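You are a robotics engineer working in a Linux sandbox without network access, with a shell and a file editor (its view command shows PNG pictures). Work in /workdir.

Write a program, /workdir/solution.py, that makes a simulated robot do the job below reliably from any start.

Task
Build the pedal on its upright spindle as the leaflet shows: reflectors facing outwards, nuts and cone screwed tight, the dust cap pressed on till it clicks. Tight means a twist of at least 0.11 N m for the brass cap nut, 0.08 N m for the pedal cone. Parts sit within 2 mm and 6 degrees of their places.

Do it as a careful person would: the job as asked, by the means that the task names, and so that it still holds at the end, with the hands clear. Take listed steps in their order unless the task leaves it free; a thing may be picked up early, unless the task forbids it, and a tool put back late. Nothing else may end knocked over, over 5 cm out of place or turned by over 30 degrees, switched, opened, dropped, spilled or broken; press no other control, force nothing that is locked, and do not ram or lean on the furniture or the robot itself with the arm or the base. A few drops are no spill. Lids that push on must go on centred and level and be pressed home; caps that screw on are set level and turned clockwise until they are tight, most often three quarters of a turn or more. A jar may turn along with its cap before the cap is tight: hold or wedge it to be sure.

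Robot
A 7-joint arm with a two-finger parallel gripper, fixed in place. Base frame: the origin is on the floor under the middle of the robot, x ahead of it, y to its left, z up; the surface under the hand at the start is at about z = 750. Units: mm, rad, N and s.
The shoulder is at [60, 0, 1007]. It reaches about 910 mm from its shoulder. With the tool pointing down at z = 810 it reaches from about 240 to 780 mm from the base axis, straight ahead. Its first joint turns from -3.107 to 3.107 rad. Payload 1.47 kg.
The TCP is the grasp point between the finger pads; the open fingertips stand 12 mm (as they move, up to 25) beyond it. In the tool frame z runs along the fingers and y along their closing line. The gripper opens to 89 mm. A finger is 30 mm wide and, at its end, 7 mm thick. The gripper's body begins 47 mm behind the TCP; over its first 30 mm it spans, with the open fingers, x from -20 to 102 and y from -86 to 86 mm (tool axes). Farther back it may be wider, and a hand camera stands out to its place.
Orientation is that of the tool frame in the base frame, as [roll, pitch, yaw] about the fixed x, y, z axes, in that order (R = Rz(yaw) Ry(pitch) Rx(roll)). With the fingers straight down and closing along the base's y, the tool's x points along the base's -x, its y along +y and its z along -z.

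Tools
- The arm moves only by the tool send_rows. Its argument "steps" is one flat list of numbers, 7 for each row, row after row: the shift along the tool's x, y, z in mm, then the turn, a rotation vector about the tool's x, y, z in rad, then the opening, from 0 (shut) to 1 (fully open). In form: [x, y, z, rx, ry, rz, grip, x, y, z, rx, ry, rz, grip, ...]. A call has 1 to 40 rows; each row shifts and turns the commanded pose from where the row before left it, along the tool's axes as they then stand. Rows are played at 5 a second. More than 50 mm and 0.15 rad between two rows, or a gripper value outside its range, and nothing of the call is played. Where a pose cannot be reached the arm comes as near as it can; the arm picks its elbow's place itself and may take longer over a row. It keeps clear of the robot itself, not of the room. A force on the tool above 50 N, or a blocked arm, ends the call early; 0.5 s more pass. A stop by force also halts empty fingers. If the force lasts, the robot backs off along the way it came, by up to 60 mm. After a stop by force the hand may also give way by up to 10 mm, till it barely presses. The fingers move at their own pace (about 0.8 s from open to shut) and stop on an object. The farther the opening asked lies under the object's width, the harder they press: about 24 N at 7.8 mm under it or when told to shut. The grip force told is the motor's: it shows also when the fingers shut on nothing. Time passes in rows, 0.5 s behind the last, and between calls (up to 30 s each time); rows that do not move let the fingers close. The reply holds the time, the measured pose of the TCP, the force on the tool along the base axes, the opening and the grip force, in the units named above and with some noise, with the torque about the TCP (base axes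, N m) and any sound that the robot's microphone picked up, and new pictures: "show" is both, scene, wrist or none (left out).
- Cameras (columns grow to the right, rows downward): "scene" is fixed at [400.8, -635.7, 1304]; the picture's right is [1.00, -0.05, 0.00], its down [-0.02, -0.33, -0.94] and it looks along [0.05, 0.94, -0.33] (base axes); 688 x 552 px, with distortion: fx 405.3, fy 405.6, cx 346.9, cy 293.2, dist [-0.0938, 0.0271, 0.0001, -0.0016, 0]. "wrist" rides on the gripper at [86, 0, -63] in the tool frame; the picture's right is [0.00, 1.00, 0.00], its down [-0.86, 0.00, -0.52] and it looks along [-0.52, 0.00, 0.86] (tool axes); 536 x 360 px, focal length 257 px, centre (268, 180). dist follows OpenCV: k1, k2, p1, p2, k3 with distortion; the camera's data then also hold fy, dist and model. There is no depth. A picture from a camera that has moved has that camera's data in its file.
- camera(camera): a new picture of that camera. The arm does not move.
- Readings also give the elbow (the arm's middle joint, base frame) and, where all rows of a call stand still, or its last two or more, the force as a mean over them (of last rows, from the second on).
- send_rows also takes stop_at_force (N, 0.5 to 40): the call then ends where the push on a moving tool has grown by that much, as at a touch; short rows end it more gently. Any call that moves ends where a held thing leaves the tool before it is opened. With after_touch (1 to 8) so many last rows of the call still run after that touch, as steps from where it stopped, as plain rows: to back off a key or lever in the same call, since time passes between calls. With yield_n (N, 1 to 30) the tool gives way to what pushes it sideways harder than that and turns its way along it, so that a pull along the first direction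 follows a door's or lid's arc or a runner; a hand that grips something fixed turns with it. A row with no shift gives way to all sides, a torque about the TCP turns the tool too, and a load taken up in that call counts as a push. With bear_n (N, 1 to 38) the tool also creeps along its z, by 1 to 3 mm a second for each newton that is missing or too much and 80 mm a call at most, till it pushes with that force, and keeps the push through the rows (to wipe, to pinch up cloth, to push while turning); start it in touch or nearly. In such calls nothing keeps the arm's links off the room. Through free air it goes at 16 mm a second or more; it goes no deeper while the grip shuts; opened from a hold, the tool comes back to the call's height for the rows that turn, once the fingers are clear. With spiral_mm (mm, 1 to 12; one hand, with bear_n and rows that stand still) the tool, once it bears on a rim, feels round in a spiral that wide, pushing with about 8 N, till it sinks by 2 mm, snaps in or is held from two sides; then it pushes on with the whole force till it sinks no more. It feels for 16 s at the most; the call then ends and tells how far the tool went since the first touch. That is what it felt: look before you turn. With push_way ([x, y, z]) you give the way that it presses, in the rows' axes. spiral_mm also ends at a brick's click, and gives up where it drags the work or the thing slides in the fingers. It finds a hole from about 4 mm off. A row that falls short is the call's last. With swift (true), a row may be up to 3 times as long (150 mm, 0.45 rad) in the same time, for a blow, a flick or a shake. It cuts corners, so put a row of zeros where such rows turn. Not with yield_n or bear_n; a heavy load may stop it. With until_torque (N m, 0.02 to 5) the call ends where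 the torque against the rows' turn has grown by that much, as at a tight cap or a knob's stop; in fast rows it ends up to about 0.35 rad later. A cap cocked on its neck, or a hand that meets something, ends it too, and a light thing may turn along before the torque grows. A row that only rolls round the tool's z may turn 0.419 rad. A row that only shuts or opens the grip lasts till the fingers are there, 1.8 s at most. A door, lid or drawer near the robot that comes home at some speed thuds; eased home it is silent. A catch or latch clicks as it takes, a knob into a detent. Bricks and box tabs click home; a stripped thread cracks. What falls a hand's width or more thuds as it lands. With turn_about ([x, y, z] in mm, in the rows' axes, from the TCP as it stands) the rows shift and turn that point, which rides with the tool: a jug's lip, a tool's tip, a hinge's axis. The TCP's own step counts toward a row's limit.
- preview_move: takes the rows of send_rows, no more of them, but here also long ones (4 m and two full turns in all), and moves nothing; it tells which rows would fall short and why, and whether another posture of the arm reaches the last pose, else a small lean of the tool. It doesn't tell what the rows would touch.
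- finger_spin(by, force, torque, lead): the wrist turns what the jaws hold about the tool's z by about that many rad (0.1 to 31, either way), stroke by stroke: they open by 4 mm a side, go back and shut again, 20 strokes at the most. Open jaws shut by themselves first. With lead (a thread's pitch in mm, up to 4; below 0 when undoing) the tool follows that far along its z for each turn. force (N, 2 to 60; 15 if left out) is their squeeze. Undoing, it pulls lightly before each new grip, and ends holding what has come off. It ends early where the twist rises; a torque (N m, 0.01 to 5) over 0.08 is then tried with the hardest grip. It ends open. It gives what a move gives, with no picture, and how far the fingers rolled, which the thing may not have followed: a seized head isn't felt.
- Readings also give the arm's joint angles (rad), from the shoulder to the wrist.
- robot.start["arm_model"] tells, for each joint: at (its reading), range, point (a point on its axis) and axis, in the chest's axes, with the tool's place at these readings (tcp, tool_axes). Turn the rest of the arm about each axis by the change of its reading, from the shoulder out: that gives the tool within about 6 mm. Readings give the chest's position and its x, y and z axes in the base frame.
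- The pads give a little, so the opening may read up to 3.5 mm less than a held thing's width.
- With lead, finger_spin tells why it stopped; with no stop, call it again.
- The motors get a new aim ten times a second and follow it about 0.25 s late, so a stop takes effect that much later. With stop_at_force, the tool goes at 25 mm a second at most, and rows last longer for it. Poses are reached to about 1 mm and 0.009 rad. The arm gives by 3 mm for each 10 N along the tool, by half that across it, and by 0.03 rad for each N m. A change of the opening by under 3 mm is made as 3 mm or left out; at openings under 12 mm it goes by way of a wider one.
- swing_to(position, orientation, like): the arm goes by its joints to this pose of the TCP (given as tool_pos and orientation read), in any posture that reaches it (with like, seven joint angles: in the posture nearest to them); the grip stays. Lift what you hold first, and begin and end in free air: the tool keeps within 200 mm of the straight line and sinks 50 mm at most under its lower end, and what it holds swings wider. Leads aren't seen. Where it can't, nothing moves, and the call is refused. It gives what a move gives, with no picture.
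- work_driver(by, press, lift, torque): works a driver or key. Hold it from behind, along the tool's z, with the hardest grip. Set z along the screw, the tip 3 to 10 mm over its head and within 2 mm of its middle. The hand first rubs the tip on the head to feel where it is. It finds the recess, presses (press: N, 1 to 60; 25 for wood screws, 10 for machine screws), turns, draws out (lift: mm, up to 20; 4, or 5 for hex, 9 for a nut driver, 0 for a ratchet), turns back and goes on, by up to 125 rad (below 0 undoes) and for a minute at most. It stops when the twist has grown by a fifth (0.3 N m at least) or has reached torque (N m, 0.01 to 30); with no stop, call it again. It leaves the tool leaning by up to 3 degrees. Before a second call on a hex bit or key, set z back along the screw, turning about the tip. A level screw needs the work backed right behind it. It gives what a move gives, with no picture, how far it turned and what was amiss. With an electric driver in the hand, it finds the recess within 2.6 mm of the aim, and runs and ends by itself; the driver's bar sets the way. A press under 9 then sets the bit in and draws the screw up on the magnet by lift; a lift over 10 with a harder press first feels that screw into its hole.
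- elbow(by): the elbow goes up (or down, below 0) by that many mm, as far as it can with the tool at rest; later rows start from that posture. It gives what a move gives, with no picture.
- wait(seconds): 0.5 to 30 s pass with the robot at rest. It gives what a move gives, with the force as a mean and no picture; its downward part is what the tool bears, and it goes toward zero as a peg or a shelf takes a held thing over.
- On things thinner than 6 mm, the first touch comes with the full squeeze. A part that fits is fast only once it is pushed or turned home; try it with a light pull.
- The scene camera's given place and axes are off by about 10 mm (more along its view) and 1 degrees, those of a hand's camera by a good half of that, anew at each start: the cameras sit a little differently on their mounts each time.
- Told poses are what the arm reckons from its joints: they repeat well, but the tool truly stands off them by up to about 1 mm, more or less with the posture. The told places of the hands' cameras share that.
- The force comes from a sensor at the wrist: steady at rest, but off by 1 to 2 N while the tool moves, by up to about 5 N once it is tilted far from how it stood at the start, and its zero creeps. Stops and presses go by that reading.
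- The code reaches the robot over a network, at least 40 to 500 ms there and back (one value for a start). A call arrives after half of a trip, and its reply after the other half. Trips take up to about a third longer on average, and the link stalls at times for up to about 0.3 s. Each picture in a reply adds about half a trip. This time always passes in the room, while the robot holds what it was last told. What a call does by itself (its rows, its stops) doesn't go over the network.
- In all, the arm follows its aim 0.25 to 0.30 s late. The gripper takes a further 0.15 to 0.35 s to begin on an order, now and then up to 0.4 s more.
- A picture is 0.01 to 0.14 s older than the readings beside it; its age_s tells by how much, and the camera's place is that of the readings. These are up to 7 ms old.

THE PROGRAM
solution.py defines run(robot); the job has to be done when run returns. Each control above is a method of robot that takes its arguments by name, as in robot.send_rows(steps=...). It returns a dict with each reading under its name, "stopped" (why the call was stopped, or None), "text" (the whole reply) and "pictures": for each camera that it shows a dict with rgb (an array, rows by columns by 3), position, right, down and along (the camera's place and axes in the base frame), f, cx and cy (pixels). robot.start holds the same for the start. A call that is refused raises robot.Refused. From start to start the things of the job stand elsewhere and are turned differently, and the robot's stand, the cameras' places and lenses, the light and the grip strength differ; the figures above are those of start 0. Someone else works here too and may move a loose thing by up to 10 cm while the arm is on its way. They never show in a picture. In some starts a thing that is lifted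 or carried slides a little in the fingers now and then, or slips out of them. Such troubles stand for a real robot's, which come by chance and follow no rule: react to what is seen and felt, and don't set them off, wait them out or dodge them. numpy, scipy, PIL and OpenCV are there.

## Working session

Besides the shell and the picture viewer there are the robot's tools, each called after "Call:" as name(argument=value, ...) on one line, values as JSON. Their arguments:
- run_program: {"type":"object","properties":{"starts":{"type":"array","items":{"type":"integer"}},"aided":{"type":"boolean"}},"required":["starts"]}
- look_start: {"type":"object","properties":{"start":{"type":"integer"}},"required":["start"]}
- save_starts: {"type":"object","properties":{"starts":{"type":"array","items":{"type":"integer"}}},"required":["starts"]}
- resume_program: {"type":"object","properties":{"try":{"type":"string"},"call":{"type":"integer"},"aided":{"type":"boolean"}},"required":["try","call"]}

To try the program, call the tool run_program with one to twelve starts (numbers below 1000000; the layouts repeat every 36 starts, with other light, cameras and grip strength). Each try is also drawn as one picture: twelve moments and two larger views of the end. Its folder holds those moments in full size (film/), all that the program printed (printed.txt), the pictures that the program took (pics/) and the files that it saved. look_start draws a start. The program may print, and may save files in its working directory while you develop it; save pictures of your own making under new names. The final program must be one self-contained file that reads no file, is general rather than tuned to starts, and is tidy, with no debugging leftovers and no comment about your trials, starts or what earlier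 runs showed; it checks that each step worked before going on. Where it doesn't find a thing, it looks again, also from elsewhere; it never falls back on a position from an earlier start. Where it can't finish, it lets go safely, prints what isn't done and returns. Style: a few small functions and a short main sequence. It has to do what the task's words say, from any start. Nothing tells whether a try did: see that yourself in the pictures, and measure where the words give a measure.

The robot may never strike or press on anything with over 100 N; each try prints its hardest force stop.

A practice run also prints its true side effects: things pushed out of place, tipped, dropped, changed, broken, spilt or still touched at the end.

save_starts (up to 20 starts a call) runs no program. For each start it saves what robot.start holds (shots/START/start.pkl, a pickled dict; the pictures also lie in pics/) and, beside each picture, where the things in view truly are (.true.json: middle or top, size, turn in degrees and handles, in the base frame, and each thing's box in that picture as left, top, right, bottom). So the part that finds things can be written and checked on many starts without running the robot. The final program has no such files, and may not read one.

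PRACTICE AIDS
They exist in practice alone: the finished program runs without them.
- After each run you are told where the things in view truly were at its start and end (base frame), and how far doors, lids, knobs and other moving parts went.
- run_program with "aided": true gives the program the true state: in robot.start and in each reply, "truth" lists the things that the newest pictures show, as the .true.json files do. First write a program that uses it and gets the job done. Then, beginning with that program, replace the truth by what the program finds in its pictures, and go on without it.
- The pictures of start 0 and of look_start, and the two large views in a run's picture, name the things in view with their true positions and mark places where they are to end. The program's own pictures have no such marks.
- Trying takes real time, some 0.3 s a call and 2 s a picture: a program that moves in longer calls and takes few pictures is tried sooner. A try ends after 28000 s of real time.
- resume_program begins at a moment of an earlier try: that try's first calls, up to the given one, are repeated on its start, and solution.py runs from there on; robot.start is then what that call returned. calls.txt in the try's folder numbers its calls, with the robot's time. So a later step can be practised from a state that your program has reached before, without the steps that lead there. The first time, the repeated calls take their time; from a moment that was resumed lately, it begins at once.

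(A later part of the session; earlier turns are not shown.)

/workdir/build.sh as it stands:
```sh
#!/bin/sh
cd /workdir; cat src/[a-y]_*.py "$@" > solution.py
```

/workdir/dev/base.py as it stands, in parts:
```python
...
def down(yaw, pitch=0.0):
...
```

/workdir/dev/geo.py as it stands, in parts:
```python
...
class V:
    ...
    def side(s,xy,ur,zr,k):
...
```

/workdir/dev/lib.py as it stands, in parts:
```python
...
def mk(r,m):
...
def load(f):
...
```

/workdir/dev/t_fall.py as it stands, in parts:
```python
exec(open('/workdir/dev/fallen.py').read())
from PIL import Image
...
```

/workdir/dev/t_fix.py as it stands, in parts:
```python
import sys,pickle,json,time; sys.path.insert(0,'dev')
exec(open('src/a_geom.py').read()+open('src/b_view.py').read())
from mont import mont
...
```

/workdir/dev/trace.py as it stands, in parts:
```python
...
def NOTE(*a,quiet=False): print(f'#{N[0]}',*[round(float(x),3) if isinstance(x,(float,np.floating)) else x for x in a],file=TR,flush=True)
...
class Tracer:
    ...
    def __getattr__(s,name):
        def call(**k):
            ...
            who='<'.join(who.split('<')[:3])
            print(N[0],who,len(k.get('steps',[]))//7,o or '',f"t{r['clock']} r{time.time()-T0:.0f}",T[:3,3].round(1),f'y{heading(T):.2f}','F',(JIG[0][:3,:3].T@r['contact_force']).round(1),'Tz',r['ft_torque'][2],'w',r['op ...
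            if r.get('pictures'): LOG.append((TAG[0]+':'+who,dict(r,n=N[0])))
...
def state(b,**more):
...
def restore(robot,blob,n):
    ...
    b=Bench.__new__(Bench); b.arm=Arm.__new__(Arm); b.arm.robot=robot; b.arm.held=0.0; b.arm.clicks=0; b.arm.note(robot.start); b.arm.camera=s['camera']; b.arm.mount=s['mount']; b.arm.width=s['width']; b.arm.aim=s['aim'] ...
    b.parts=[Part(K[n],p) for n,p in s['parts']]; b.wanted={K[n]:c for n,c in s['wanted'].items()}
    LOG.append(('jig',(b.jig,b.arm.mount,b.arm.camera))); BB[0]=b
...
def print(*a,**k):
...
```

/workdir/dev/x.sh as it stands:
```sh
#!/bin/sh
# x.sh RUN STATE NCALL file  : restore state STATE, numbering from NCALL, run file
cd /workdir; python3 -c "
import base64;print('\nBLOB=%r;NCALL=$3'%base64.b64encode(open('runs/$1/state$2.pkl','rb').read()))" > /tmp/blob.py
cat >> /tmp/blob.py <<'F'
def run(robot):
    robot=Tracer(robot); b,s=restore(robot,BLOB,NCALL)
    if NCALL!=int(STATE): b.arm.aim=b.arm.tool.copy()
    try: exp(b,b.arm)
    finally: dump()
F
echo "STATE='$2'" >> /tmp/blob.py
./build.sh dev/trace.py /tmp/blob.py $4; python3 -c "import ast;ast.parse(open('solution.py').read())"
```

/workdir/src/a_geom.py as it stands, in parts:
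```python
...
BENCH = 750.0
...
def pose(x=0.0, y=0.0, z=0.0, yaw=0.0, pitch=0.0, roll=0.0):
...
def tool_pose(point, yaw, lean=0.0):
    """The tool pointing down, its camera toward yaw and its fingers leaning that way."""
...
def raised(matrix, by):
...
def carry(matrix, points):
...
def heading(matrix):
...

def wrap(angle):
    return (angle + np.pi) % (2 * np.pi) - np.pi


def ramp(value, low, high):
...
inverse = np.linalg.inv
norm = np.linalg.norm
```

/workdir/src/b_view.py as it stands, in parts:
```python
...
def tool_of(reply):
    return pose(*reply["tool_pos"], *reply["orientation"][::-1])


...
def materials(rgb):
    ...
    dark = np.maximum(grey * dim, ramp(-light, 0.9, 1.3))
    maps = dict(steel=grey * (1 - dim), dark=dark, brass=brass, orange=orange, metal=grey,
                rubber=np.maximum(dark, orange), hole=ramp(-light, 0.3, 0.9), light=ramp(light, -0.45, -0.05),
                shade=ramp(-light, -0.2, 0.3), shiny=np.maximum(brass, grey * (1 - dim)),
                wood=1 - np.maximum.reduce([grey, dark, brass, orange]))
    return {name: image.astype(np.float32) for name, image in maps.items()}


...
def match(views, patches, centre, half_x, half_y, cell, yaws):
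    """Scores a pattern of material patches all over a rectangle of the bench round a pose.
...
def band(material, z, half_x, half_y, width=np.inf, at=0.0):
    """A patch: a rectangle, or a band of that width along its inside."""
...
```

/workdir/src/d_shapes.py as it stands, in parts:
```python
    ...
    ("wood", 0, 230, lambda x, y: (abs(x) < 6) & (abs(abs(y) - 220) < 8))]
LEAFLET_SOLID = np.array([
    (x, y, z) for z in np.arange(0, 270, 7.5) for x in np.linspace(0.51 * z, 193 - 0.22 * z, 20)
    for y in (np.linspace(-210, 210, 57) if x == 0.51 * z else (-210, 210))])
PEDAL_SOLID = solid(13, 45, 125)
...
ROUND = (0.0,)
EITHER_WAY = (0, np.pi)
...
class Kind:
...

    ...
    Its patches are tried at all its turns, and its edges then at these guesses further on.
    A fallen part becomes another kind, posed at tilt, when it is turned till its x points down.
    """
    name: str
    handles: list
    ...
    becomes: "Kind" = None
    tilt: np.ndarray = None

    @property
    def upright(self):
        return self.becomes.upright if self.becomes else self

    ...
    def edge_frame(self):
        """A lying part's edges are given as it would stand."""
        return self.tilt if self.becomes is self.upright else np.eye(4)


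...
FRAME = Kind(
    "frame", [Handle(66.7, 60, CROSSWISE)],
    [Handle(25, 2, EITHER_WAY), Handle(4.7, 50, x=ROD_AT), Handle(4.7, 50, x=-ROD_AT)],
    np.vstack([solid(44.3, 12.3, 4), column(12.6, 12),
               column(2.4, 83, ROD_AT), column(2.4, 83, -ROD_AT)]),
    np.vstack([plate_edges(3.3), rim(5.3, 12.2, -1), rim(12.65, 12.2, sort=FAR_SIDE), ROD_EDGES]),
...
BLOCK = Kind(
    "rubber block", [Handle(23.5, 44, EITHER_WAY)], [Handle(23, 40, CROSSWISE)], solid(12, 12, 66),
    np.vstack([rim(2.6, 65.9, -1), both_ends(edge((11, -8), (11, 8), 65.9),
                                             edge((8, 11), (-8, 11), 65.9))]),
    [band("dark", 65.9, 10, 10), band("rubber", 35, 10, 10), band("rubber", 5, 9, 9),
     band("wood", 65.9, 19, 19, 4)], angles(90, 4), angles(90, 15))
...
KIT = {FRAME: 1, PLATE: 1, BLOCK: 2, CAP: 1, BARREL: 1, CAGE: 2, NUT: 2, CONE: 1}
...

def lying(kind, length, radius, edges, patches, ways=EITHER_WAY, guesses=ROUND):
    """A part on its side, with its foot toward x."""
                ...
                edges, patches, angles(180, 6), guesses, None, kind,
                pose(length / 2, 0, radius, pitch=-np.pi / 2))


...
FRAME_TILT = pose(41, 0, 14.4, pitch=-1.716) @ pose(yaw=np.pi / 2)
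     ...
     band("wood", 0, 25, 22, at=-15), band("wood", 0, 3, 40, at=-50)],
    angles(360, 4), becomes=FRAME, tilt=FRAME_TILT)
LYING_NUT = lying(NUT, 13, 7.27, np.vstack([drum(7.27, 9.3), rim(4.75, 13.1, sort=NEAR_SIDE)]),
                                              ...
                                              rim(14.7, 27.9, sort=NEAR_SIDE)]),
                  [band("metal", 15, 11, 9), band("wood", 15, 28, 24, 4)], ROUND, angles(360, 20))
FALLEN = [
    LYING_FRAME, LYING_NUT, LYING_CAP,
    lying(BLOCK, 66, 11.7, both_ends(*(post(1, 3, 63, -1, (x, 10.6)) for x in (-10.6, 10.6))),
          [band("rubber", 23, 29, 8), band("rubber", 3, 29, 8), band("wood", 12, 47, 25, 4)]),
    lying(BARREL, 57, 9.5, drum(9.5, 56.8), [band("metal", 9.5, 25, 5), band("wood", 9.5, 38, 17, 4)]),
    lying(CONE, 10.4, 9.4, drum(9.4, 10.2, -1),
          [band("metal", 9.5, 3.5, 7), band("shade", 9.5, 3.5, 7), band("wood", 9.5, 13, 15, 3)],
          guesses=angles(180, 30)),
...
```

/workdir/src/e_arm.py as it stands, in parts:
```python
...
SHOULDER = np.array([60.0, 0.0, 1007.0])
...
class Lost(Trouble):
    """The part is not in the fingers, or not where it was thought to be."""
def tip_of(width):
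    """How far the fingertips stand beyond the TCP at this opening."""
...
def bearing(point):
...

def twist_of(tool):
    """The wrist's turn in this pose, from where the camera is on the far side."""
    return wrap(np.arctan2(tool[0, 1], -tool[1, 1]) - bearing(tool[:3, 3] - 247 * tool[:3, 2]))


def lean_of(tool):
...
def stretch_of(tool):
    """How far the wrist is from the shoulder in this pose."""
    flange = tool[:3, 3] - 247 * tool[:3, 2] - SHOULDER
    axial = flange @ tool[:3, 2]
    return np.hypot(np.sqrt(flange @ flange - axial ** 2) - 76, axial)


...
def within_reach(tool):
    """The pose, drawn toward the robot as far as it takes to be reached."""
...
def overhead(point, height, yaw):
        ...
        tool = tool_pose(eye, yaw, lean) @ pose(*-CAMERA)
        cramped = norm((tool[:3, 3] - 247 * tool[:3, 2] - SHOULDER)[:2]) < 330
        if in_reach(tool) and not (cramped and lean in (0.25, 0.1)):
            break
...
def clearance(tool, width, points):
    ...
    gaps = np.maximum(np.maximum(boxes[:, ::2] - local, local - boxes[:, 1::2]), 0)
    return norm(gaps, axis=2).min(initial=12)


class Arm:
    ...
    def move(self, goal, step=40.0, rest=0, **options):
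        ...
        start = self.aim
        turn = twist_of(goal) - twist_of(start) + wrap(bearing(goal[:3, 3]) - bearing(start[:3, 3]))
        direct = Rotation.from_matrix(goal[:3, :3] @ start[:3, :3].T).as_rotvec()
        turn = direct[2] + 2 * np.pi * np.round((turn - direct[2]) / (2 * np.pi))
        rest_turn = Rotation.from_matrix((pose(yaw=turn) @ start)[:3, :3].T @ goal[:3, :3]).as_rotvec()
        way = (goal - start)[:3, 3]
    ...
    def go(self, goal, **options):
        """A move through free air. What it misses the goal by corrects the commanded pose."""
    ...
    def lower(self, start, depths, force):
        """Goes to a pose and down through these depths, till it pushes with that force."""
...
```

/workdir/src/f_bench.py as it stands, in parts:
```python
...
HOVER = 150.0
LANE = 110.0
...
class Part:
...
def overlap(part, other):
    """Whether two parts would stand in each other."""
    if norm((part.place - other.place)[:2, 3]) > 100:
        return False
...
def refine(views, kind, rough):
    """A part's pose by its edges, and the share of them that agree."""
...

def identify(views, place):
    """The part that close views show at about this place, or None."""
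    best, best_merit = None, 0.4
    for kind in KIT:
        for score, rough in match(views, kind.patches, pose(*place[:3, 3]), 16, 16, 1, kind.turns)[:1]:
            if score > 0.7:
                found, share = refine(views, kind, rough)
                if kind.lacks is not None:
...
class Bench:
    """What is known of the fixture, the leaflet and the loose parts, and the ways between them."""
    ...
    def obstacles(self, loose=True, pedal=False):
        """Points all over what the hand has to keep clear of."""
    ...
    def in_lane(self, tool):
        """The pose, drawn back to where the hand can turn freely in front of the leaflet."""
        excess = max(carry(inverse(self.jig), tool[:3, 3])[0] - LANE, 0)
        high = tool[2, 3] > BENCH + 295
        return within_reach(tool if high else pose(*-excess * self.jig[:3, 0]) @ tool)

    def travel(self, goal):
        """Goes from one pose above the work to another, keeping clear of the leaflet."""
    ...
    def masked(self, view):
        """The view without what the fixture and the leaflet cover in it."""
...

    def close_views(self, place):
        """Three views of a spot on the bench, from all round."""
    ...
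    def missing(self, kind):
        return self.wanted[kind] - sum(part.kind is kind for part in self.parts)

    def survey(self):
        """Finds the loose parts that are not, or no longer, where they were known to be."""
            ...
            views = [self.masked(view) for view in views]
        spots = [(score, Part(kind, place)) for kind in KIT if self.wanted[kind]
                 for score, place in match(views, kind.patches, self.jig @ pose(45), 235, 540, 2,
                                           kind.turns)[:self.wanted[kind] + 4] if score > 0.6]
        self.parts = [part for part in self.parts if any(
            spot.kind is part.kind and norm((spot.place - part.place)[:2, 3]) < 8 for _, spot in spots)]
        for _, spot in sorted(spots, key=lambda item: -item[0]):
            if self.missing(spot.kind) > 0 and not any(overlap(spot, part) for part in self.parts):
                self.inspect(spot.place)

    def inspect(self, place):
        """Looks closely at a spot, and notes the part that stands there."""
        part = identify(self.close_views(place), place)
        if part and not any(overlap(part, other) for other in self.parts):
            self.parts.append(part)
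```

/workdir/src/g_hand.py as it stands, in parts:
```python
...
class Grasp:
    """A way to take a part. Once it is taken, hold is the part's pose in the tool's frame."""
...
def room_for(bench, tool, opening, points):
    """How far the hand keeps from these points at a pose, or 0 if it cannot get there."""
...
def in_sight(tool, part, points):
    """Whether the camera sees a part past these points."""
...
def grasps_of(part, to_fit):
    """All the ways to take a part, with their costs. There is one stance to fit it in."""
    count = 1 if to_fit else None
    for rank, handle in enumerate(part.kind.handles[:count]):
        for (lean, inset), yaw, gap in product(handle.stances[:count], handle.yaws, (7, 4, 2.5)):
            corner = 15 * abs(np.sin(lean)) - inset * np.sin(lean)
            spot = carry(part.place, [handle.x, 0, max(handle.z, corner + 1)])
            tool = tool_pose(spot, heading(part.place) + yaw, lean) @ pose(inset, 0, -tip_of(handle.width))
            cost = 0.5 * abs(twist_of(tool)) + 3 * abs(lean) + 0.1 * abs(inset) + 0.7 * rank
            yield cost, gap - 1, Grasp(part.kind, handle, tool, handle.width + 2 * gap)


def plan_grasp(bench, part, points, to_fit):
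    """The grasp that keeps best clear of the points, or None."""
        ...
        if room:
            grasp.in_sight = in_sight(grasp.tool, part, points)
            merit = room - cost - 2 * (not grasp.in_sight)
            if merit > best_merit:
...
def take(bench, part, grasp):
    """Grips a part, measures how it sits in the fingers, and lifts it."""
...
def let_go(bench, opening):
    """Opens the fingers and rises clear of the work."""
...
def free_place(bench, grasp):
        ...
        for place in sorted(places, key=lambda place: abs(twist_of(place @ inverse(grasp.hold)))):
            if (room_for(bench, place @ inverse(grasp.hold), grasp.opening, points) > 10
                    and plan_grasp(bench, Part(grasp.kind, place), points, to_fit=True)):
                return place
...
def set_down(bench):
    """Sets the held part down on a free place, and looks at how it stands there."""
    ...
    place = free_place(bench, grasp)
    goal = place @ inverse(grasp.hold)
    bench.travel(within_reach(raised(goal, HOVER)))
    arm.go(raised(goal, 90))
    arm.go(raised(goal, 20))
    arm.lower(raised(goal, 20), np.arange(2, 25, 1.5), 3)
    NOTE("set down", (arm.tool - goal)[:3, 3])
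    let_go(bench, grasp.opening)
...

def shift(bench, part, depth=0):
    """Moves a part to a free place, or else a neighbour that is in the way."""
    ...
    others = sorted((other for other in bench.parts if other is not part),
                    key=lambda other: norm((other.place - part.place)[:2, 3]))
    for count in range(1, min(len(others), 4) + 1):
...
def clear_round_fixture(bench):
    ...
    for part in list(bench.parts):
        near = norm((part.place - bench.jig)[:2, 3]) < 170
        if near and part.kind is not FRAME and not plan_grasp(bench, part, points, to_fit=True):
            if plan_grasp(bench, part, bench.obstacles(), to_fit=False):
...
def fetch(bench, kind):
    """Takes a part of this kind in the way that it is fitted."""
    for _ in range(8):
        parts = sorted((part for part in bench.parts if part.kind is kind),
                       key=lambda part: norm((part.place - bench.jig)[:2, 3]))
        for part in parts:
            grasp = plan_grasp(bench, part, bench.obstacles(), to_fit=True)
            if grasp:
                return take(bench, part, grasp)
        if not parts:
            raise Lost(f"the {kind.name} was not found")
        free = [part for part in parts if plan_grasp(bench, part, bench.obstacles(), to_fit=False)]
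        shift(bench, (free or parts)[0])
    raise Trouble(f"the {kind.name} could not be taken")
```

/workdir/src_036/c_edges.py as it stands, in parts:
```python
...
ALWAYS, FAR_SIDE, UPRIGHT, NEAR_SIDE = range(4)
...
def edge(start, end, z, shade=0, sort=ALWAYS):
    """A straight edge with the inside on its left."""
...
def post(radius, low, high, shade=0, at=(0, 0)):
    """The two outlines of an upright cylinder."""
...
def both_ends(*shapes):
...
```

View /workdir/pics/a.png

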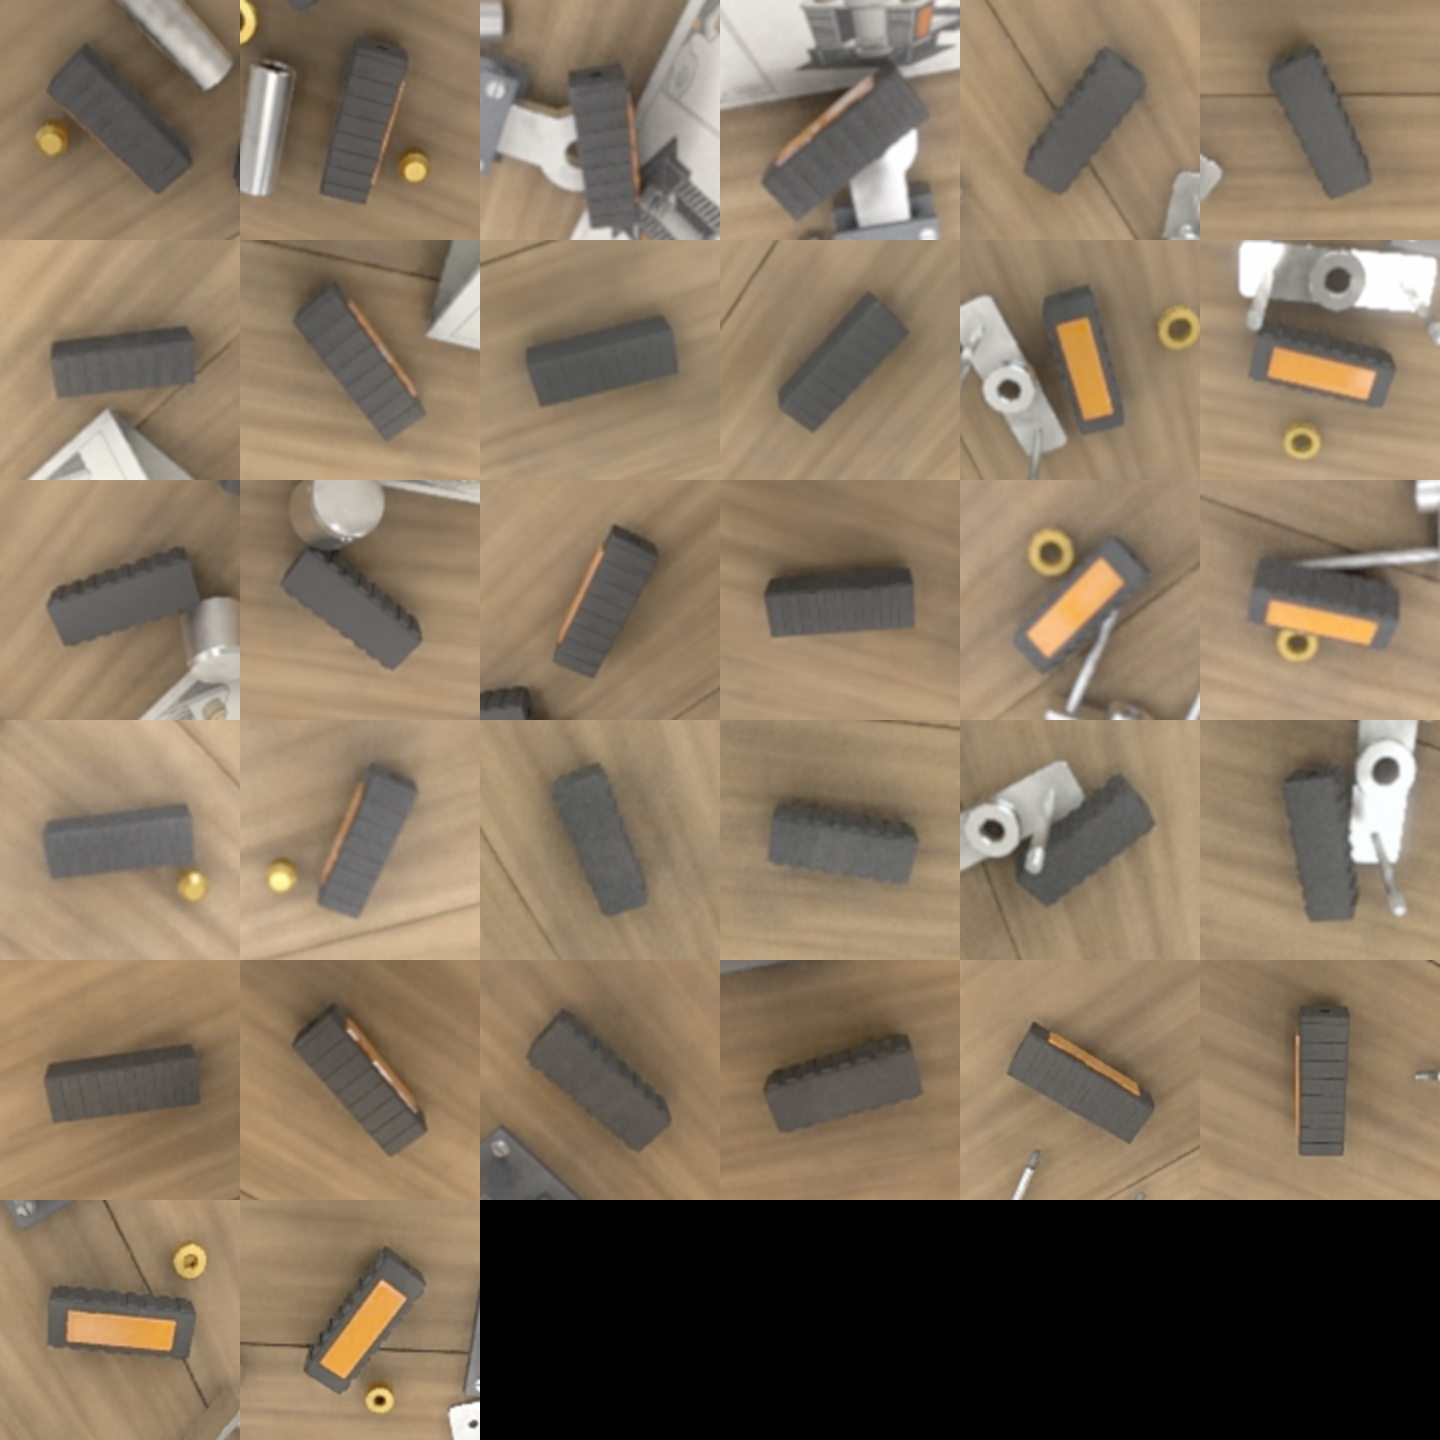

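```bash
cd /workdir && python3 - <<'F'
import re
p='src/d_shapes.py'; s=open(p).read()
s=s.replace('''    A fallen part becomes another kind, posed at tilt, when it is turned till its x points down.
    """''','''    A fallen part becomes another kind, posed at tilt, when it is turned till its x points down.
    The edges of a round part on its side are given as it would stand.
    """''')
s=s.replace('''    tilt: np.ndarray = None

''','''    tilt: np.ndarray = None
    on_side: bool = False

''')
s=s.replace('''        """A lying part's edges are given as it would stand."""
        return self.tilt if self.becomes is self.upright else np.eye(4)''','''        return self.tilt if self.on_side else np.eye(4)''')
s=s.replace('''def lying(kind, length, radius, edges, patches, ways=EITHER_WAY, guesses=ROUND):''','''def lying(kind, length, radius, edges, patches, ways=EITHER_WAY, guesses=ROUND, on_side=True):''')
s=s.replace('''                pose(length / 2, 0, radius, pitch=-np.pi / 2))''','''                pose(length / 2, 0, radius, pitch=-np.pi / 2), on_side)''')
s=s.replace('''becomes=FRAME, tilt=FRAME_TILT)''','''becomes=FRAME, tilt=FRAME_TILT, on_side=True)''')
s=s.replace('''    lying(BLOCK, 66, 11.7, both_ends(*(post(1, 3, 63, -1, (x, 10.6)) for x in (-10.6, 10.6))),
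          [band("rubber", 23, 29, 8), band("rubber", 3, 29, 8), band("wood", 12, 47, 25, 4)]),''','''    lying(BLOCK, 66, 11.7,
          both_ends(*(edge(*ends, z, -1, sort) for z, sort in ((23, FAR_SIDE), (0, NEAR_SIDE))
                      for ends in (((33, -9), (33, 9)), ((31, 11.3), (-31, 11.3))))),
          [band("rubber", 23, 29, 8), band("rubber", 3, 29, 8), band("wood", 12, 47, 25, 4)],
          on_side=False),''')
s=s.replace('[band("metal", 15, 11, 9), band("wood", 15, 28, 24, 4)]','[band("steel", 15, 11, 9), band("wood", 15, 28, 24, 4)]')
s=s.replace('[band("metal", 9.5, 25, 5), band("wood", 9.5, 38, 17, 4)]','[band("steel", 9.5, 25, 5), band("wood", 9.5, 38, 17, 4)]')
open(p,'w').write(s)
p='src/b_view.py'; s=open(p).read()
s=s.replace('''    maps = dict(steel=grey * (1 - dim), dark=dark, brass=brass, orange=orange, metal=grey,
                rubber=np.maximum(dark, orange), hole=ramp(-light, 0.3, 0.9), light=ramp(light, -0.45, -0.05),
                shade=ramp(-light, -0.2, 0.3), shiny=np.maximum(brass, grey * (1 - dim)),
                wood=1 - np.maximum.reduce([grey, dark, brass, orange]))''','''    steel = grey * (1 - dim)
    rubber = cv2.morphologyEx(np.maximum(dark, orange), cv2.MORPH_CLOSE, np.ones((5, 5)))
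    maps = dict(steel=steel, dark=dark, brass=brass, orange=orange, metal=grey, rubber=rubber,
                shiny=np.maximum(brass, steel), hole=ramp(-light, 0.3, 0.9),
                light=ramp(light, -0.45, -0.05), shade=ramp(-light, -0.2, 0.3),
                wood=1 - np.maximum.reduce([grey, dark, brass, orange]))''')
open(p,'w').write(s)
F
time dev/two.sh dev/t_fall.py
```

```text
0 21  cage -1 | L cage 0.77 0.54 d1 | L  nut 0.60 0.51 d2 | U  nut 0.64 0.42 d1
1 22  cage 157 | 
2 25  cage 90 | L cage 0.84 0.74 d0 | L  nut 0.69 0.52 d1 | U  nut 0.72 0.49 d1
3 25  cage 180 | U cage 0.99 0.96 d0 | I  nut 0.83 0.47 d1 | L  nut 0.78 0.49 d4
4 17 arrel 83 | L rrel 0.76 0.41 d8 | L cage 0.66 0.34 d17 | L  cap 0.75 0.29 d13
5 18 arrel 90 | L rrel 1.00 0.59 d1 | L cage 0.86 0.43 d25 | L  cap 0.92 0.24 d12
6 19 arrel 90 | L rrel 1.00 0.67 d1 | L cage 0.83 0.48 d24 | L  cap 0.93 0.22 d11
7 24 arrel -1 | L rrel 0.98 0.57 d1 | L cage 0.75 0.38 d19 | L  cap 0.91 0.27 d13
8 25 arrel 90 | L rrel 0.94 0.70 d1 | L cage 0.76 0.38 d19 | L  cap 0.91 0.25 d13
9 26 arrel -1 | L rrel 1.00 0.61 d1 | L cage 0.78 0.41 d18 | L  cap 0.92 0.27 d11
10 17 p nut 90 | L  nut 0.94 0.59 d2 | U  nut 0.93 0.51 d1 | L cage 0.94 0.39 d2
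11 17 p nut 0 | 
12 22 p nut 90 | L cage 0.76 0.48 d3 | L  nut 0.68 0.45 d0 | U  nut 0.67 0.35 d2
13 17 cone 90 | L cone 0.98 0.82 d1 | L cage 0.70 0.59 d2 | U cone 0.65 0.22 d4
14 18 cone 90 | L cone 0.96 0.76 d0 | L cage 0.65 0.45 d0 | U cone 0.70 0.28 d2
15 17 t cap 90 | L  cap 0.75 0.61 d3 | L cage 0.71 0.59 d11 | L cone 0.60 0.61 d16
16 18 t cap 90 | L  cap 1.00 0.62 d4 | U  cap 0.97 0.42 d2 | I  cap 0.93 0.28 d2
17 19 t cap 180 | I  cap 0.85 0.75 d1 | U  cap 0.89 0.59 d2 | L  cap 0.84 0.41 d4
18 21 t cap -1 | U  cap 0.70 0.44 d6 | L  cap 0.72 0.38 d7 | L cone 0.63 0.34 d16
19 26 t cap -1 | L  cap 1.00 0.73 d1 | U  cap 0.96 0.45 d3 | L cage 0.70 0.39 d14
20 14 frame -1 | L rame 0.60 0.33 d13
21 21 frame -1 | L rame 0.89 0.61 d1 | L  nut 0.71 0.54 d27 | U  nut 0.63 0.51 d28
22 22 frame 98 | L rame 0.95 0.80 d1 | U late 0.59 0.14 d24 | U rame 0.59 0.14 d26
23 26 frame -1 | L rame 0.94 0.78 d1
24 14 block -1 | L lock 0.99 0.51 d1 | U late 0.88 0.19 d1 | U rame 0.88 0.17 d2
25 17 block 90 | L cone 0.70 0.23 d20 | U lock 0.60 0.24 d15 | L rame 0.74 0.16 d17
26 18 block 90 | L lock 1.00 0.83 d0 | U lock 0.75 0.22 d9 | U rame 0.89 0.18 d3
27 18 block 90 | L lock 1.00 0.44 d2 | U lock 0.76 0.27 d7 | U late 0.89 0.20 d4
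28 19 block 90 | L lock 1.00 0.59 d2 | I  cap 0.84 0.17 d18 | U late 0.92 0.13 d6
29 19 block 90 | L lock 0.89 0.58 d1 | L cone 0.61 0.36 d18 | U rame 0.61 0.22 d1
30 21 block -1 | L lock 0.97 0.64 d3 | L cone 0.70 0.21 d21 | U lock 0.69 0.16 d2
31 21 block -1 | L lock 1.00 0.39 d3 | L cone 0.70 0.27 d24 | U late 0.86 0.21 d4
32 22 block 90 | U cage 0.57 0.73 d26 | L  nut 0.62 0.50 d24 | L cage 0.72 0.38 d23
33 22 block 90 | L lock 1.00 0.34 d3 | U rame 0.87 0.16 d4 | L cone 0.71 0.20 d24
34 24 block -1 | L lock 1.00 0.80 d0 | U late 0.87 0.21 d4 | I  cap 0.77 0.19 d18
35 24 block -1 | L lock 0.92 0.57 d1 | L cone 0.71 0.27 d25 | U lock 0.70 0.23 d2
36 25 block 90 | L lock 1.00 0.59 d1 | L cone 0.72 0.30 d18 | U late 0.88 0.19 d1
37 25 block 90 | L lock 1.00 0.80 d1 | L cone 0.68 0.23 d17 | U late 0.87 0.16 d0
38 26 block -1 | L lock 1.00 0.73 d0 | U late 0.88 0.21 d1 | I  cap 0.77 0.20 d19
39 26 block -1 | L lock 0.94 0.79 d0 | L cone 0.68 0.32 d17 | U late 0.62 0.24 d2
real	1m5.654s
user	2m6.088s
sys	0m0.705s
```

```bash
cd /workdir && python3 - <<'F'
p='src/d_shapes.py'; s=open(p).read()
s=s.replace('''          both_ends(*(edge(*ends, z, -1, sort) for z, sort in ((23, FAR_SIDE), (0, NEAR_SIDE))
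                      for ends in (((33, -9), (33, 9)), ((31, 11.3), (-31, 11.3))))),''','''          both_ends(edge((33, -9), (33, 9), 23, -1, FAR_SIDE), edge((33, -9), (33, 9), 0, -1, NEAR_SIDE),
                    edge((31, 11.3), (-31, 11.3), 23, 0, FAR_SIDE)[::2],
                    edge((31, 11.3), (-31, 11.3), 0, 0, NEAR_SIDE)[::2]),''')
open(p,'w').write(s)
F
cat > dev/t_up.py <<'F'
exec(open('/workdir/dev/fallen.py').read())
i=0
for f in sorted(glob.glob('/workdir/runs/036_start*/log.pkl'))[int(sys.argv[1])::2][:int(sys.argv[2])]:
    L,jig,m,T=load(f); rs=[r for t,r in L if t.startswith('find') and 'close_views' in t]
    st=pickle.load(open(sorted(glob.glob(f[:-7]+'state*.pkl'),key=lambda s:int(s.split('state')[1][:-4]))[0],'rb'))
    K={k.name:k for k in KIT}
    for name,place in st['parts']:
        g=min(range(0,len(rs)-2,3),key=lambda j:norm(np.mean([r['tool_pos'][:2] for r in rs[j:j+3]],0)-place[:2,3]))
        V=[mk(r,m) for r in rs[g:g+3]]; b=Bench.__new__(Bench); b.jig=jig; b.leaflet=st['leaflet']; b.wanted=dict(KIT)
        for v in V: b.masked(v)
        res=[]; at=pose(*place[:3,3])
        for kind in [K[name],*FALLEN]:
            for score,rough in match(V,kind.patches,at,8,8,1,kind.turns)[:1]:
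                if score>0.6:
                    found,share=refine(V,kind,rough); res.append((score*share,score,share,kind,found))
        u=[r for r in res if r[3] is K[name]]; o=sorted([r for r in res if r[3] is not K[name]],key=lambda r:-r[0])
        print(list(KIT).index(K[name]),name[-5:],f"{u[0][0]:.2f}" if u else None, o and f"{o[0][3].name[:2]}-{o[0][3].name[-4:]} {o[0][0]:.2f}")
F
time dev/two.sh dev/t_up.py 5 | awk '{k=$1; $1=""; a[k]=a[k] " |" $0} END{for(k in a) print a[k] "\n"}'; dev/two.sh dev/t_fall.py | grep block | cut -c1-60
```

```text
 | frame 0.72 ly-cage 0.21 | frame 0.72 ly- cap 0.17 | frame 0.80 ly- cap 0.26 | frame 0.82 ly- cap 0.25 | frame 0.69 ly-rrel 0.21 | frame 0.74 ly-rrel 0.22 | frame 0.86 ly-rrel 0.22 | frame 0.79 ly-rrel 0.21 | frame 0.85 ly-rrel 0.28 | frame 0.85 ly-rrel 0.27

 | plate 0.69 ly-cage 0.23 | plate 0.69 ly- cap 0.18 | plate 0.94 ly-cage 0.31 | plate 0.89 ly-cage 0.24 | plate 0.76 ly-cage 0.23 | plate 0.79 ly-rrel 0.25 | plate 0.89 ly-cage 0.26 | plate 0.83 ly-cage 0.22 | plate 0.94 ly-rrel 0.29 | plate 0.90 ly-cage 0.35

 | block 0.66 ly-cone 0.19 | block 0.64 ly-cone 0.23 | block 0.74 ly-cone 0.20 | block 0.74 ly-cone 0.17 | block 0.85 ly-cone 0.33 | block 0.81 ly-cone 0.23 | block 0.76 ly-cone 0.23 | block 0.79 ly-cone 0.23 | block 0.66 ly-cone 0.20 | block 0.60 ly-cone 0.20 | block 0.63 ly-cone 0.16 | block 0.65 ly-cone 0.26 | block 0.90 ly-cone 0.18 | block 0.86 ly-cone 0.23 | block 0.68 ly-cone 0.20 | block 0.72 ly-cone 0.24 | block 0.80 ly-cone 0.23 | block 0.84 ly-cone 0.24 | block 0.85 ly-cone 0.27 | block 0.89 ly-cone 0.26

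 | t cap 0.76 in- cap 0.54 | t cap 0.87 in- cap 0.41 | t cap 0.98 in- cap 0.43 | t cap 0.94 in- cap 0.41 | t cap 0.79 in- cap 0.50 | t cap 0.80 in- cap 0.43 | t cap 0.95 in- cap 0.45 | t cap 0.87 in- cap 0.40 | t cap 0.99 in- cap 0.46 | t cap 0.98 in- cap 0.46

 | arrel 0.63 [] | arrel 0.65 [] | arrel 0.89 [] | arrel 0.77 [] | arrel 0.59 [] | arrel 0.70 [] | arrel 0.77 [] | arrel 0.67 [] | arrel 0.87 [] | arrel 0.76 []

 | cage 0.74 ly- nut 0.36 | cage 0.69 ly-cage 0.36 | cage 0.81 ly-cage 0.45 | cage 0.68 ly-cage 0.36 | cage 0.94 ly- nut 0.41 | cage 0.96 ly- nut 0.45 | cage 0.92 in- nut 0.45 | cage 0.89 ly-cage 0.39 | cage 0.64 ly- nut 0.36 | cage 0.76 ly- nut 0.38 | cage 0.79 ly- nut 0.37 | cage 0.79 in- nut 0.41 | cage 0.94 ly-cage 0.38 | cage 0.93 in- nut 0.39 | cage 0.85 ly- nut 0.40 | cage 0.81 in- nut 0.44 | cage 0.94 ly- nut 0.42 | cage 0.95 ly-cage 0.40 | cage 0.95 ly-cage 0.48 | cage 0.97 ly-cage 0.41

 | p nut 0.75 ly- nut 0.62 | p nut 0.70 ly- nut 0.53 | p nut 0.68 ly- nut 0.51 | p nut 0.64 ly- nut 0.48 | p nut 0.79 ly- nut 0.62 | p nut 0.80 ly- nut 0.61 | p nut 0.75 ly- nut 0.58 | p nut 0.73 ly- nut 0.55 | p nut 0.66 ly- nut 0.46 | p nut 0.70 ly- nut 0.51 | p nut 0.70 ly- nut 0.55 | p nut 0.79 ly- nut 0.48 | p nut 0.77 ly- nut 0.58 | p nut 0.83 ly- nut 0.55 | p nut 0.77 ly- nut 0.48 | p nut 0.83 ly- nut 0.51 | p nut 0.79 ly- nut 0.57 | p nut 0.81 ly- nut 0.56 | p nut 0.86 ly- nut 0.62 | p nut 0.82 ly- nut 0.59

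 | cone 0.82 ly-cone 0.26 | cone 0.69 ly-cone 0.29 | cone 0.87 ly-cone 0.39 | cone 0.80 ly-cone 0.25 | cone 0.84 ly-cone 0.27 | cone 0.82 ly-cone 0.30 | cone 0.87 ly-cone 0.30 | cone 0.84 ly-cone 0.31 | cone 0.77 ly-cone 0.33 | cone 0.83 ly-cone 0.39

24 14 block -1 | L lock 0.99 0.55 d1 | U late 0.88 0.19 d1 |
25 17 block 90 | L cone 0.70 0.23 d20 | U lock 0.60 0.24 d15
26 18 block 90 | L lock 1.00 0.84 d0 | U lock 0.75 0.22 d9 |
27 18 block 90 | L lock 1.00 0.70 d0 | U lock 0.76 0.27 d7 |
28 19 block 90 | L lock 1.00 0.65 d2 | I  cap 0.84 0.17 d18 
29 19 block 90 | L lock 0.89 0.45 d3 | L cone 0.61 0.36 d18 
30 21 block -1 | L lock 0.97 0.69 d3 | L cone 0.70 0.21 d21 
31 21 block -1 | L lock 1.00 0.81 d1 | L cone 0.70 0.27 d24 
32 22 block 90 | U cage 0.57 0.73 d26 | L lock 0.91 0.44 d3 
33 22 block 90 | L lock 1.00 0.68 d1 | U rame 0.87 0.16 d4 |
34 24 block -1 | L lock 1.00 0.84 d0 | U late 0.87 0.21 d4 |
35 24 block -1 | L lock 0.92 0.65 d1 | L cone 0.71 0.27 d25 
36 25 block 90 | L lock 1.00 0.73 d1 | L cone 0.72 0.30 d18 
37 25 block 90 | L lock 1.00 0.83 d1 | L cone 0.68 0.23 d17 
38 26 block -1 | L lock 1.00 0.75 d1 | U late 0.88 0.21 d1 |
39 26 block -1 | L lock 0.94 0.79 d0 | L cone 0.68 0.32 d17 
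real	1m54.031s
user	3m45.143s
sys	0m0.587s
```

```bash
cd /workdir && python3 - <<'F'
def sub(p,pairs):
    s=open(p).read()
    for a,b in pairs:
        assert s.count(a)==1,(p,a,s.count(a))
        s=s.replace(a,b)
    open(p,'w').write(s)
sub('src/e_arm.py',[
('''def twist_of(tool):
    """The wrist's turn in this pose, from where the camera is on the far side."""
    return wrap(np.arctan2(tool[0, 1], -tool[1, 1]) - bearing(tool[:3, 3] - 247 * tool[:3, 2]))
''','''def wrist_of(tool):
    """Where the wrist's middle joint is: behind the hand, and off its axis toward the robot."""
    behind = carry(tool, [0, 0, -247])
    aside = np.cross(tool[:3, 2], np.cross([*SHOULDER[:2], BENCH] - behind, tool[:3, 2]))
    return behind + 76 * aside / norm(aside)


def twist_of(tool):
    """The wrist's turn in this pose, from where the camera is on the far side."""
    return wrap(np.arctan2(tool[0, 1], -tool[1, 1]) - bearing(wrist_of(tool)))
'''),
('''    """How far the wrist is from the shoulder in this pose."""
    flange = tool[:3, 3] - 247 * tool[:3, 2] - SHOULDER
    axial = flange @ tool[:3, 2]
    return np.hypot(np.sqrt(flange @ flange - axial ** 2) - 76, axial)
''','''    return norm(wrist_of(tool) - SHOULDER)
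'''),
('''        cramped = norm((tool[:3, 3] - 247 * tool[:3, 2] - SHOULDER)[:2]) < 330
''','''        cramped = norm((wrist_of(tool) - SHOULDER)[:2]) < 255
'''),
('''    return norm(gaps, axis=2).min(initial=12)
''','''    return min(norm(gaps, axis=2).min(initial=12), norm(points - wrist_of(tool), axis=1).min(initial=99) - 60)


def off_bench(tool, width):
    """The pose, raised as far as the fingertips need to clear the bench."""
    tips = carry(tool, [(x, 0, tip_of(width)) for x in (-15, 15)])
    return raised(tool, max(BENCH + 1 - tips[:, 2].min(), 0))
'''),
('''        turn = twist_of(goal) - twist_of(start) + wrap(bearing(goal[:3, 3]) - bearing(start[:3, 3]))
        direct = Rotation.from_matrix(goal[:3, :3] @ start[:3, :3].T).as_rotvec()
        turn = direct[2] + 2 * np.pi * np.round((turn - direct[2]) / (2 * np.pi))
''','''        turn = twist_of(goal) - twist_of(start) + wrap(bearing(wrist_of(goal)) - bearing(wrist_of(start)))
'''),
])
sub('src/f_bench.py',[
('''def identify(views, place):
    """The part that close views show at about this place, or None."""
    best, best_merit = None, 0.4
    for kind in KIT:
        for score, rough in match(views, kind.patches, pose(*place[:3, 3]), 16, 16, 1, kind.turns)[:1]:
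            if score > 0.7:
''','''def identify(views, place, known):
    """The part, other than the known ones, that close views show at about this place, or None."""
    best, best_merit = None, 0.38
    for kind in [*KIT, *FALLEN]:
        for score, rough in match(views, kind.patches, pose(*place[:3, 3]), 16, 16, 1, kind.turns)[:1]:
            if score > 0.7 and not any(overlap(Part(kind, rough), part) for part in known):
'''),
('''        """The pose, drawn back to where the hand can turn freely in front of the leaflet."""
        excess = max(carry(inverse(self.jig), tool[:3, 3])[0] - LANE, 0)
        high = tool[2, 3] > BENCH + 295
        return within_reach(tool if high else pose(*-excess * self.jig[:3, 0]) @ tool)
''','''        """The pose, drawn back to where the hand can turn freely in front of the leaflet."""
        x, _, z = carry(inverse(self.jig), tool[:3, 3])
        back = max(x - LANE, 0) * (z < 295)
        rise = max(280 - z, 0) * (abs(lean_of(tool)) > 0.7)
        return within_reach(pose(*-back * self.jig[:2, 0], rise) @ tool)
'''),
('''        return self.wanted[kind] - sum(part.kind is kind for part in self.parts)
''','''        return self.wanted[kind] - sum(part.kind.upright is kind for part in self.parts)

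    def spots(self, views, kind):
        """Where the views seem to show parts of a kind within the arm's reach, and how clearly."""
        found = match(views, kind.patches, self.jig @ pose(20), 270, 680, 2, kind.turns)
        return [(score, Part(kind, place)) for score, place in found
                if score > 0.6 and 200 < norm((place[:3, 3] - SHOULDER)[:2]) < 820][:6]
'''),
('''        spots = [(score, Part(kind, place)) for kind in KIT if self.wanted[kind]
                 for score, place in match(views, kind.patches, self.jig @ pose(45), 235, 540, 2,
                                           kind.turns)[:self.wanted[kind] + 4] if score > 0.6]
        self.parts = [part for part in self.parts if any(
            spot.kind is part.kind and norm((spot.place - part.place)[:2, 3]) < 8 for _, spot in spots)]
        for _, spot in sorted(spots, key=lambda item: -item[0]):
            if self.missing(spot.kind) > 0 and not any(overlap(spot, part) for part in self.parts):
                self.inspect(spot.place)
''','''        spots = [spot for _, spot in sorted(
            (item for kind in [*KIT, *FALLEN] if self.wanted[kind.upright] for item in self.spots(views, kind)),
            key=lambda item: 0.1 * (item[1].kind in FALLEN) - item[0])]
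        self.parts = [part for part in self.parts if any(
            spot.kind is part.kind and apart(spot.place, part.place) < 8 for spot in spots)]
        seen = []
        for spot in spots:
            if (self.missing(spot.kind.upright) > 0 and not any(overlap(spot, part) for part in self.parts)
                    and all(apart(spot.place, place) > 12 for place in seen)):
                seen.append(spot.place)
                self.inspect(spot.place)
'''),
('''        part = identify(self.close_views(place), place)
        if part and not any(overlap(part, other) for other in self.parts):
            self.parts.append(part)''','''        part = identify(self.close_views(place), place, self.parts)
        NOTE("inspect", carry(inverse(self.jig), place[:3, 3]), part and (part.kind.name, carry(inverse(self.jig), part.place[:3, 3]), heading(part.place)))
        if part:
            self.parts.append(part)'''),
('''    if norm((part.place - other.place)[:2, 3]) > 100:''','''    if apart(part.place, other.place) > 100:'''),
])
sub('src/a_geom.py',[('''def wrap(angle):''','''def apart(matrix, other):
    return norm((matrix - other)[:2, 3])


def wrap(angle):''')])
sub('src/g_hand.py',[
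('''    count = 1 if to_fit else None
    for rank, handle in enumerate(part.kind.handles[:count]):
        for (lean, inset), yaw, gap in product(handle.stances[:count], handle.yaws, (7, 4, 2.5)):
            corner = 15 * abs(np.sin(lean)) - inset * np.sin(lean)
            spot = carry(part.place, [handle.x, 0, max(handle.z, corner + 1)])
            tool = tool_pose(spot, heading(part.place) + yaw, lean) @ pose(inset, 0, -tip_of(handle.width))
            cost = 0.5 * abs(twist_of(tool)) + 3 * abs(lean) + 0.1 * abs(inset) + 0.7 * rank
            yield cost, gap - 1, Grasp(part.kind, handle, tool, handle.width + 2 * gap)
''','''    for rank, handle in enumerate(part.kind.handles + part.kind.spares * (not to_fit)):
        spot, width = carry(part.place, [handle.x, 0, handle.z]), handle.width
        for (lean, inset), yaw in product(handle.stances[:1 if to_fit else None], handle.yaws):
            tool = tool_pose(spot, heading(part.place) + yaw, lean) @ pose(inset, 0, -tip_of(width))
            cost = 0.5 * abs(twist_of(tool)) + 3 * abs(lean) + 0.1 * abs(inset) + 0.7 * rank
            for gap in (7, 4, 2.5):
                yield cost, gap - 1, Grasp(part.kind, handle, off_bench(tool, width), width + 2 * gap)
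'''),
('''            grasp.in_sight = in_sight(grasp.tool, part, points)
''','''            grasp.in_sight = part.kind in KIT and in_sight(grasp.tool, part, points)
'''),
('''            if (room_for(bench, place @ inverse(grasp.hold), grasp.opening, points) > 10
''','''            tool = off_bench(place @ inverse(grasp.hold), grasp.handle.width)
            if (room_for(bench, tool, grasp.opening, points) > 10
'''),
('''    goal = place @ inverse(grasp.hold)
    bench.travel(within_reach(raised(goal, HOVER)))
    arm.go(raised(goal, 90))
    arm.go(raised(goal, 20))
    arm.lower(raised(goal, 20), np.arange(2, 25, 1.5), 3)
''','''    goal = off_bench(place @ inverse(grasp.hold), grasp.handle.width)
    bench.travel(within_reach(raised(goal, HOVER)))
    arm.go(raised(goal, 90))
    arm.lower(raised(goal, 90), np.r_[np.arange(10, 80, 10), np.arange(80, 95, 1.5)], 4)
'''),
('''def shift(bench, part, depth=0):''','''def tip_over(bench):
    """Sets a fallen part down with the end to which the fingers point at the bottom."""
    grasp = bench.grasp
    half_turn = pose(yaw=np.pi * (inverse(grasp.hold)[0, 2] < 0))
    grasp.hold, grasp.kind = grasp.hold @ half_turn @ grasp.kind.tilt, grasp.kind.becomes
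    set_down(bench)


def shift(bench, part, depth=0):'''),
('''                    key=lambda other: norm((other.place - part.place)[:2, 3]))''','''                    key=lambda other: apart(other.place, part.place))'''),
('''        near = norm((part.place - bench.jig)[:2, 3]) < 170
''','''        near = apart(part.place, bench.jig) < 170
'''),
('''    for _ in range(8):
        parts = sorted((part for part in bench.parts if part.kind is kind),
                       key=lambda part: norm((part.place - bench.jig)[:2, 3]))
        for part in parts:
            grasp = plan_grasp(bench, part, bench.obstacles(), to_fit=True)
            if grasp:
                return take(bench, part, grasp)
        if not parts:
            raise Lost(f"the {kind.name} was not found")
        free = [part for part in parts if plan_grasp(bench, part, bench.obstacles(), to_fit=False)]
        shift(bench, (free or parts)[0])
''','''    for _ in range(10):
        parts = sorted((part for part in bench.parts if part.kind.upright is kind),
                       key=lambda part: apart(part.place, bench.jig))
        if not parts:
            raise Lost(f"the {kind.name} was not found")
        for part in parts:
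            grasp = plan_grasp(bench, part, bench.obstacles(), to_fit=True)
            if grasp:
                take(bench, part, grasp)
                if part.kind is kind:
                    return
                tip_over(bench)
                break
        else:
            free = [part for part in parts if plan_grasp(bench, part, bench.obstacles(), to_fit=False)]
            shift(bench, (free or parts)[0])
'''),
])
sub('src/d_shapes.py',[('''LEAFLET_SOLID = np.array([
    (x, y, z) for z in np.arange(0, 270, 7.5) for x in np.linspace(0.51 * z, 193 - 0.22 * z, 20)
    for y in (np.linspace(-210, 210, 57) if x == 0.51 * z else (-210, 210))])''','''LEAFLET_SOLID = np.array([
    (x - 2, y, z) for z in np.arange(0, 270, 7.5) for x in np.linspace(0.51 * z, 197 - 0.22 * z, 20)
    for y in (np.linspace(-212, 212, 57) if x == 0.51 * z else (-212, 212))])''')])
sub('dev/trace.py',[("K={k.name:k for k in KIT}","K={k.name:k for k in [*KIT,*FALLEN]}"),("for n,p in s['parts']]","for n,p in s['parts'] if n in K]"),
("'w',r['opening'],r['gripper_force'],extra","'w',r['opening'],r['gripper_force'],*(['lean %.2f'%lean_of(T),np.array(r['joint angles'])] if T[2,2]>-0.85 else []),extra")])
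F
echo 'def NOTE(*a,**k): pass' >> dev/lib.py; cat dev/t_stance.py | head -30; ls runs/038_start18/ runs/038_start22; tail -3 runs/038_start{17,18,19,21,22,24,25,26,14}/calls.txt | cut -c1-100
```

```text
exec(open('/workdir/dev/t_map.py').read().split("if __name__")[0])
K={k.name.split()[-1]:k for k in KIT}
kind=K[sys.argv[1]]; b=mkbench()
if len(sys.argv)>2: b.wanted[FRAME]=0
pts=b.obstacles(); h=kind.handles[-1]
ST=[(0,0),(0,6),(0,-6),(0,12),(0,-12),(.12,0),(-.12,0),(.12,-6),(-.12,6),(.12,-12),(-.12,12),(.2,-12),(-.2,12),(.2,14),(-.2,-14),(.4,14),(-.4,-14),(.6,14)]
for u,v in [(41,24),(44,24),(48,24),(52,24),(58,24),(41,30),(44,30),(48,30),(52,30),(58,30),(41,36),(44,36),(52,36),(58,36),(41,42),(44,47),(52,47),(108,30),(108,36),(116,34),(124,34),(124,45),(130,60)]:
    res=[]
    P=pts[norm((pts-carry(b.jig,[u,v,0]))[:,:2],axis=1)<200]
    for lean,inset in ST:
        best=(0,0,0)
        for yaw in np.radians(np.arange(0,360,15)):
            z=max(h.z,1+15*abs(np.sin(lean))-inset*np.sin(lean))
            tool=tool_pose(carry(b.jig,[u,v,z]),heading(b.jig)+yaw,lean)@pose(inset,0,-tip_of(h.width))
            if not in_reach(tool): continue
            for gap in (4,2.5):
                c=clearance(tool,h.width+2*gap,P)
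                if c>best[0]:
                    c=min([c]+[clearance(raised(tool,k),h.width+2*gap,P) for k in (15,30,80)])
                    if c>best[0]: best=(c,round(np.degrees(yaw)),gap)
        res.append(best[0])
    print('%3d %3d'%(u,v),' '.join('%4.1f'%r for r in res))
print('       ',' '.join('%4.1f'%s[0] for s in ST)); print('       ',' '.join('%4d'%s[1] for s in ST))
runs/038_start18/:
calls.txt
film
film.png
log.pkl
pics
printed.txt
solution.py
state106.pkl
state243.pkl
trace.txt

runs/038_start22:
calls.txt
film
film.png
log.pkl
pics
printed.txt
solution.py
state107.pkl
state252.pkl
trace.txttail: option used in invalid context -- 3
```

```bash
cd /workdir && for s in 14 17 18 19 21 22 24 25 26; do echo $s $(tail -n1 runs/038_start$s/calls.txt | cut -c1-40) $(ls runs/038_start$s/state*); done
cat > dev/exp.py <<'F'
def exp(b,arm):
    b.parts=[]; TAG[0]='survey'; b.survey(); state(b,step=0)
    print([(p.kind.name,carry(inverse(b.jig),p.place[:3,3])[:2].round().tolist()) for p in b.parts])
    for _ in range(14):
        fallen=[p for p in b.parts if p.kind in FALLEN]
        if not fallen: break
        part=fallen[0]; TAG[0]=part.kind.name; state(b,step=0)
        try:
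            g=plan_grasp(b,part,b.obstacles(),True); n=len(b.parts)
            print(part.kind.name, 'tip %.2f'%lean_of(g.tool) if g else 'shift')
            if g: take(b,part,g); tip_over(b)
            else: shift(b,part)
            print('   ->',b.parts[-1].kind.name if len(b.parts)==n else None)
        except Trouble as e:
            print('trouble',e); let_go(b,arm.width)
            if part in b.parts: b.parts.remove(part)
F
dev/x.sh 038_start18 243 300 dev/exp.py
```

```text
14 276 557.1 s send_rows runs/038_start14/state108.pkl runs/038_start14/state246.pkl
17 324 681.4 s send_rows runs/038_start17/state103.pkl runs/038_start17/state261.pkl
18 293 648.1 s send_rows runs/038_start18/state106.pkl runs/038_start18/state243.pkl
19 301 550.8 s send_rows runs/038_start19/state107.pkl runs/038_start19/state254.pkl
21 298 536.1 s send_rows runs/038_start21/state106.pkl runs/038_start21/state241.pkl
22 303 594.6 s send_rows runs/038_start22/state107.pkl runs/038_start22/state252.pkl
24 307 730.0 s send_rows runs/038_start24/state109.pkl runs/038_start24/state268.pkl
25 314 653.8 s send_rows runs/038_start25/state110.pkl runs/038_start25/state263.pkl
26 318 563.5 s send_rows runs/038_start26/state110.pkl runs/038_start26/state263.pkl
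```

```bash
cd /workdir && dev/x.sh 038_start18 243 243 dev/exp.py
```

```text
(no output)
```

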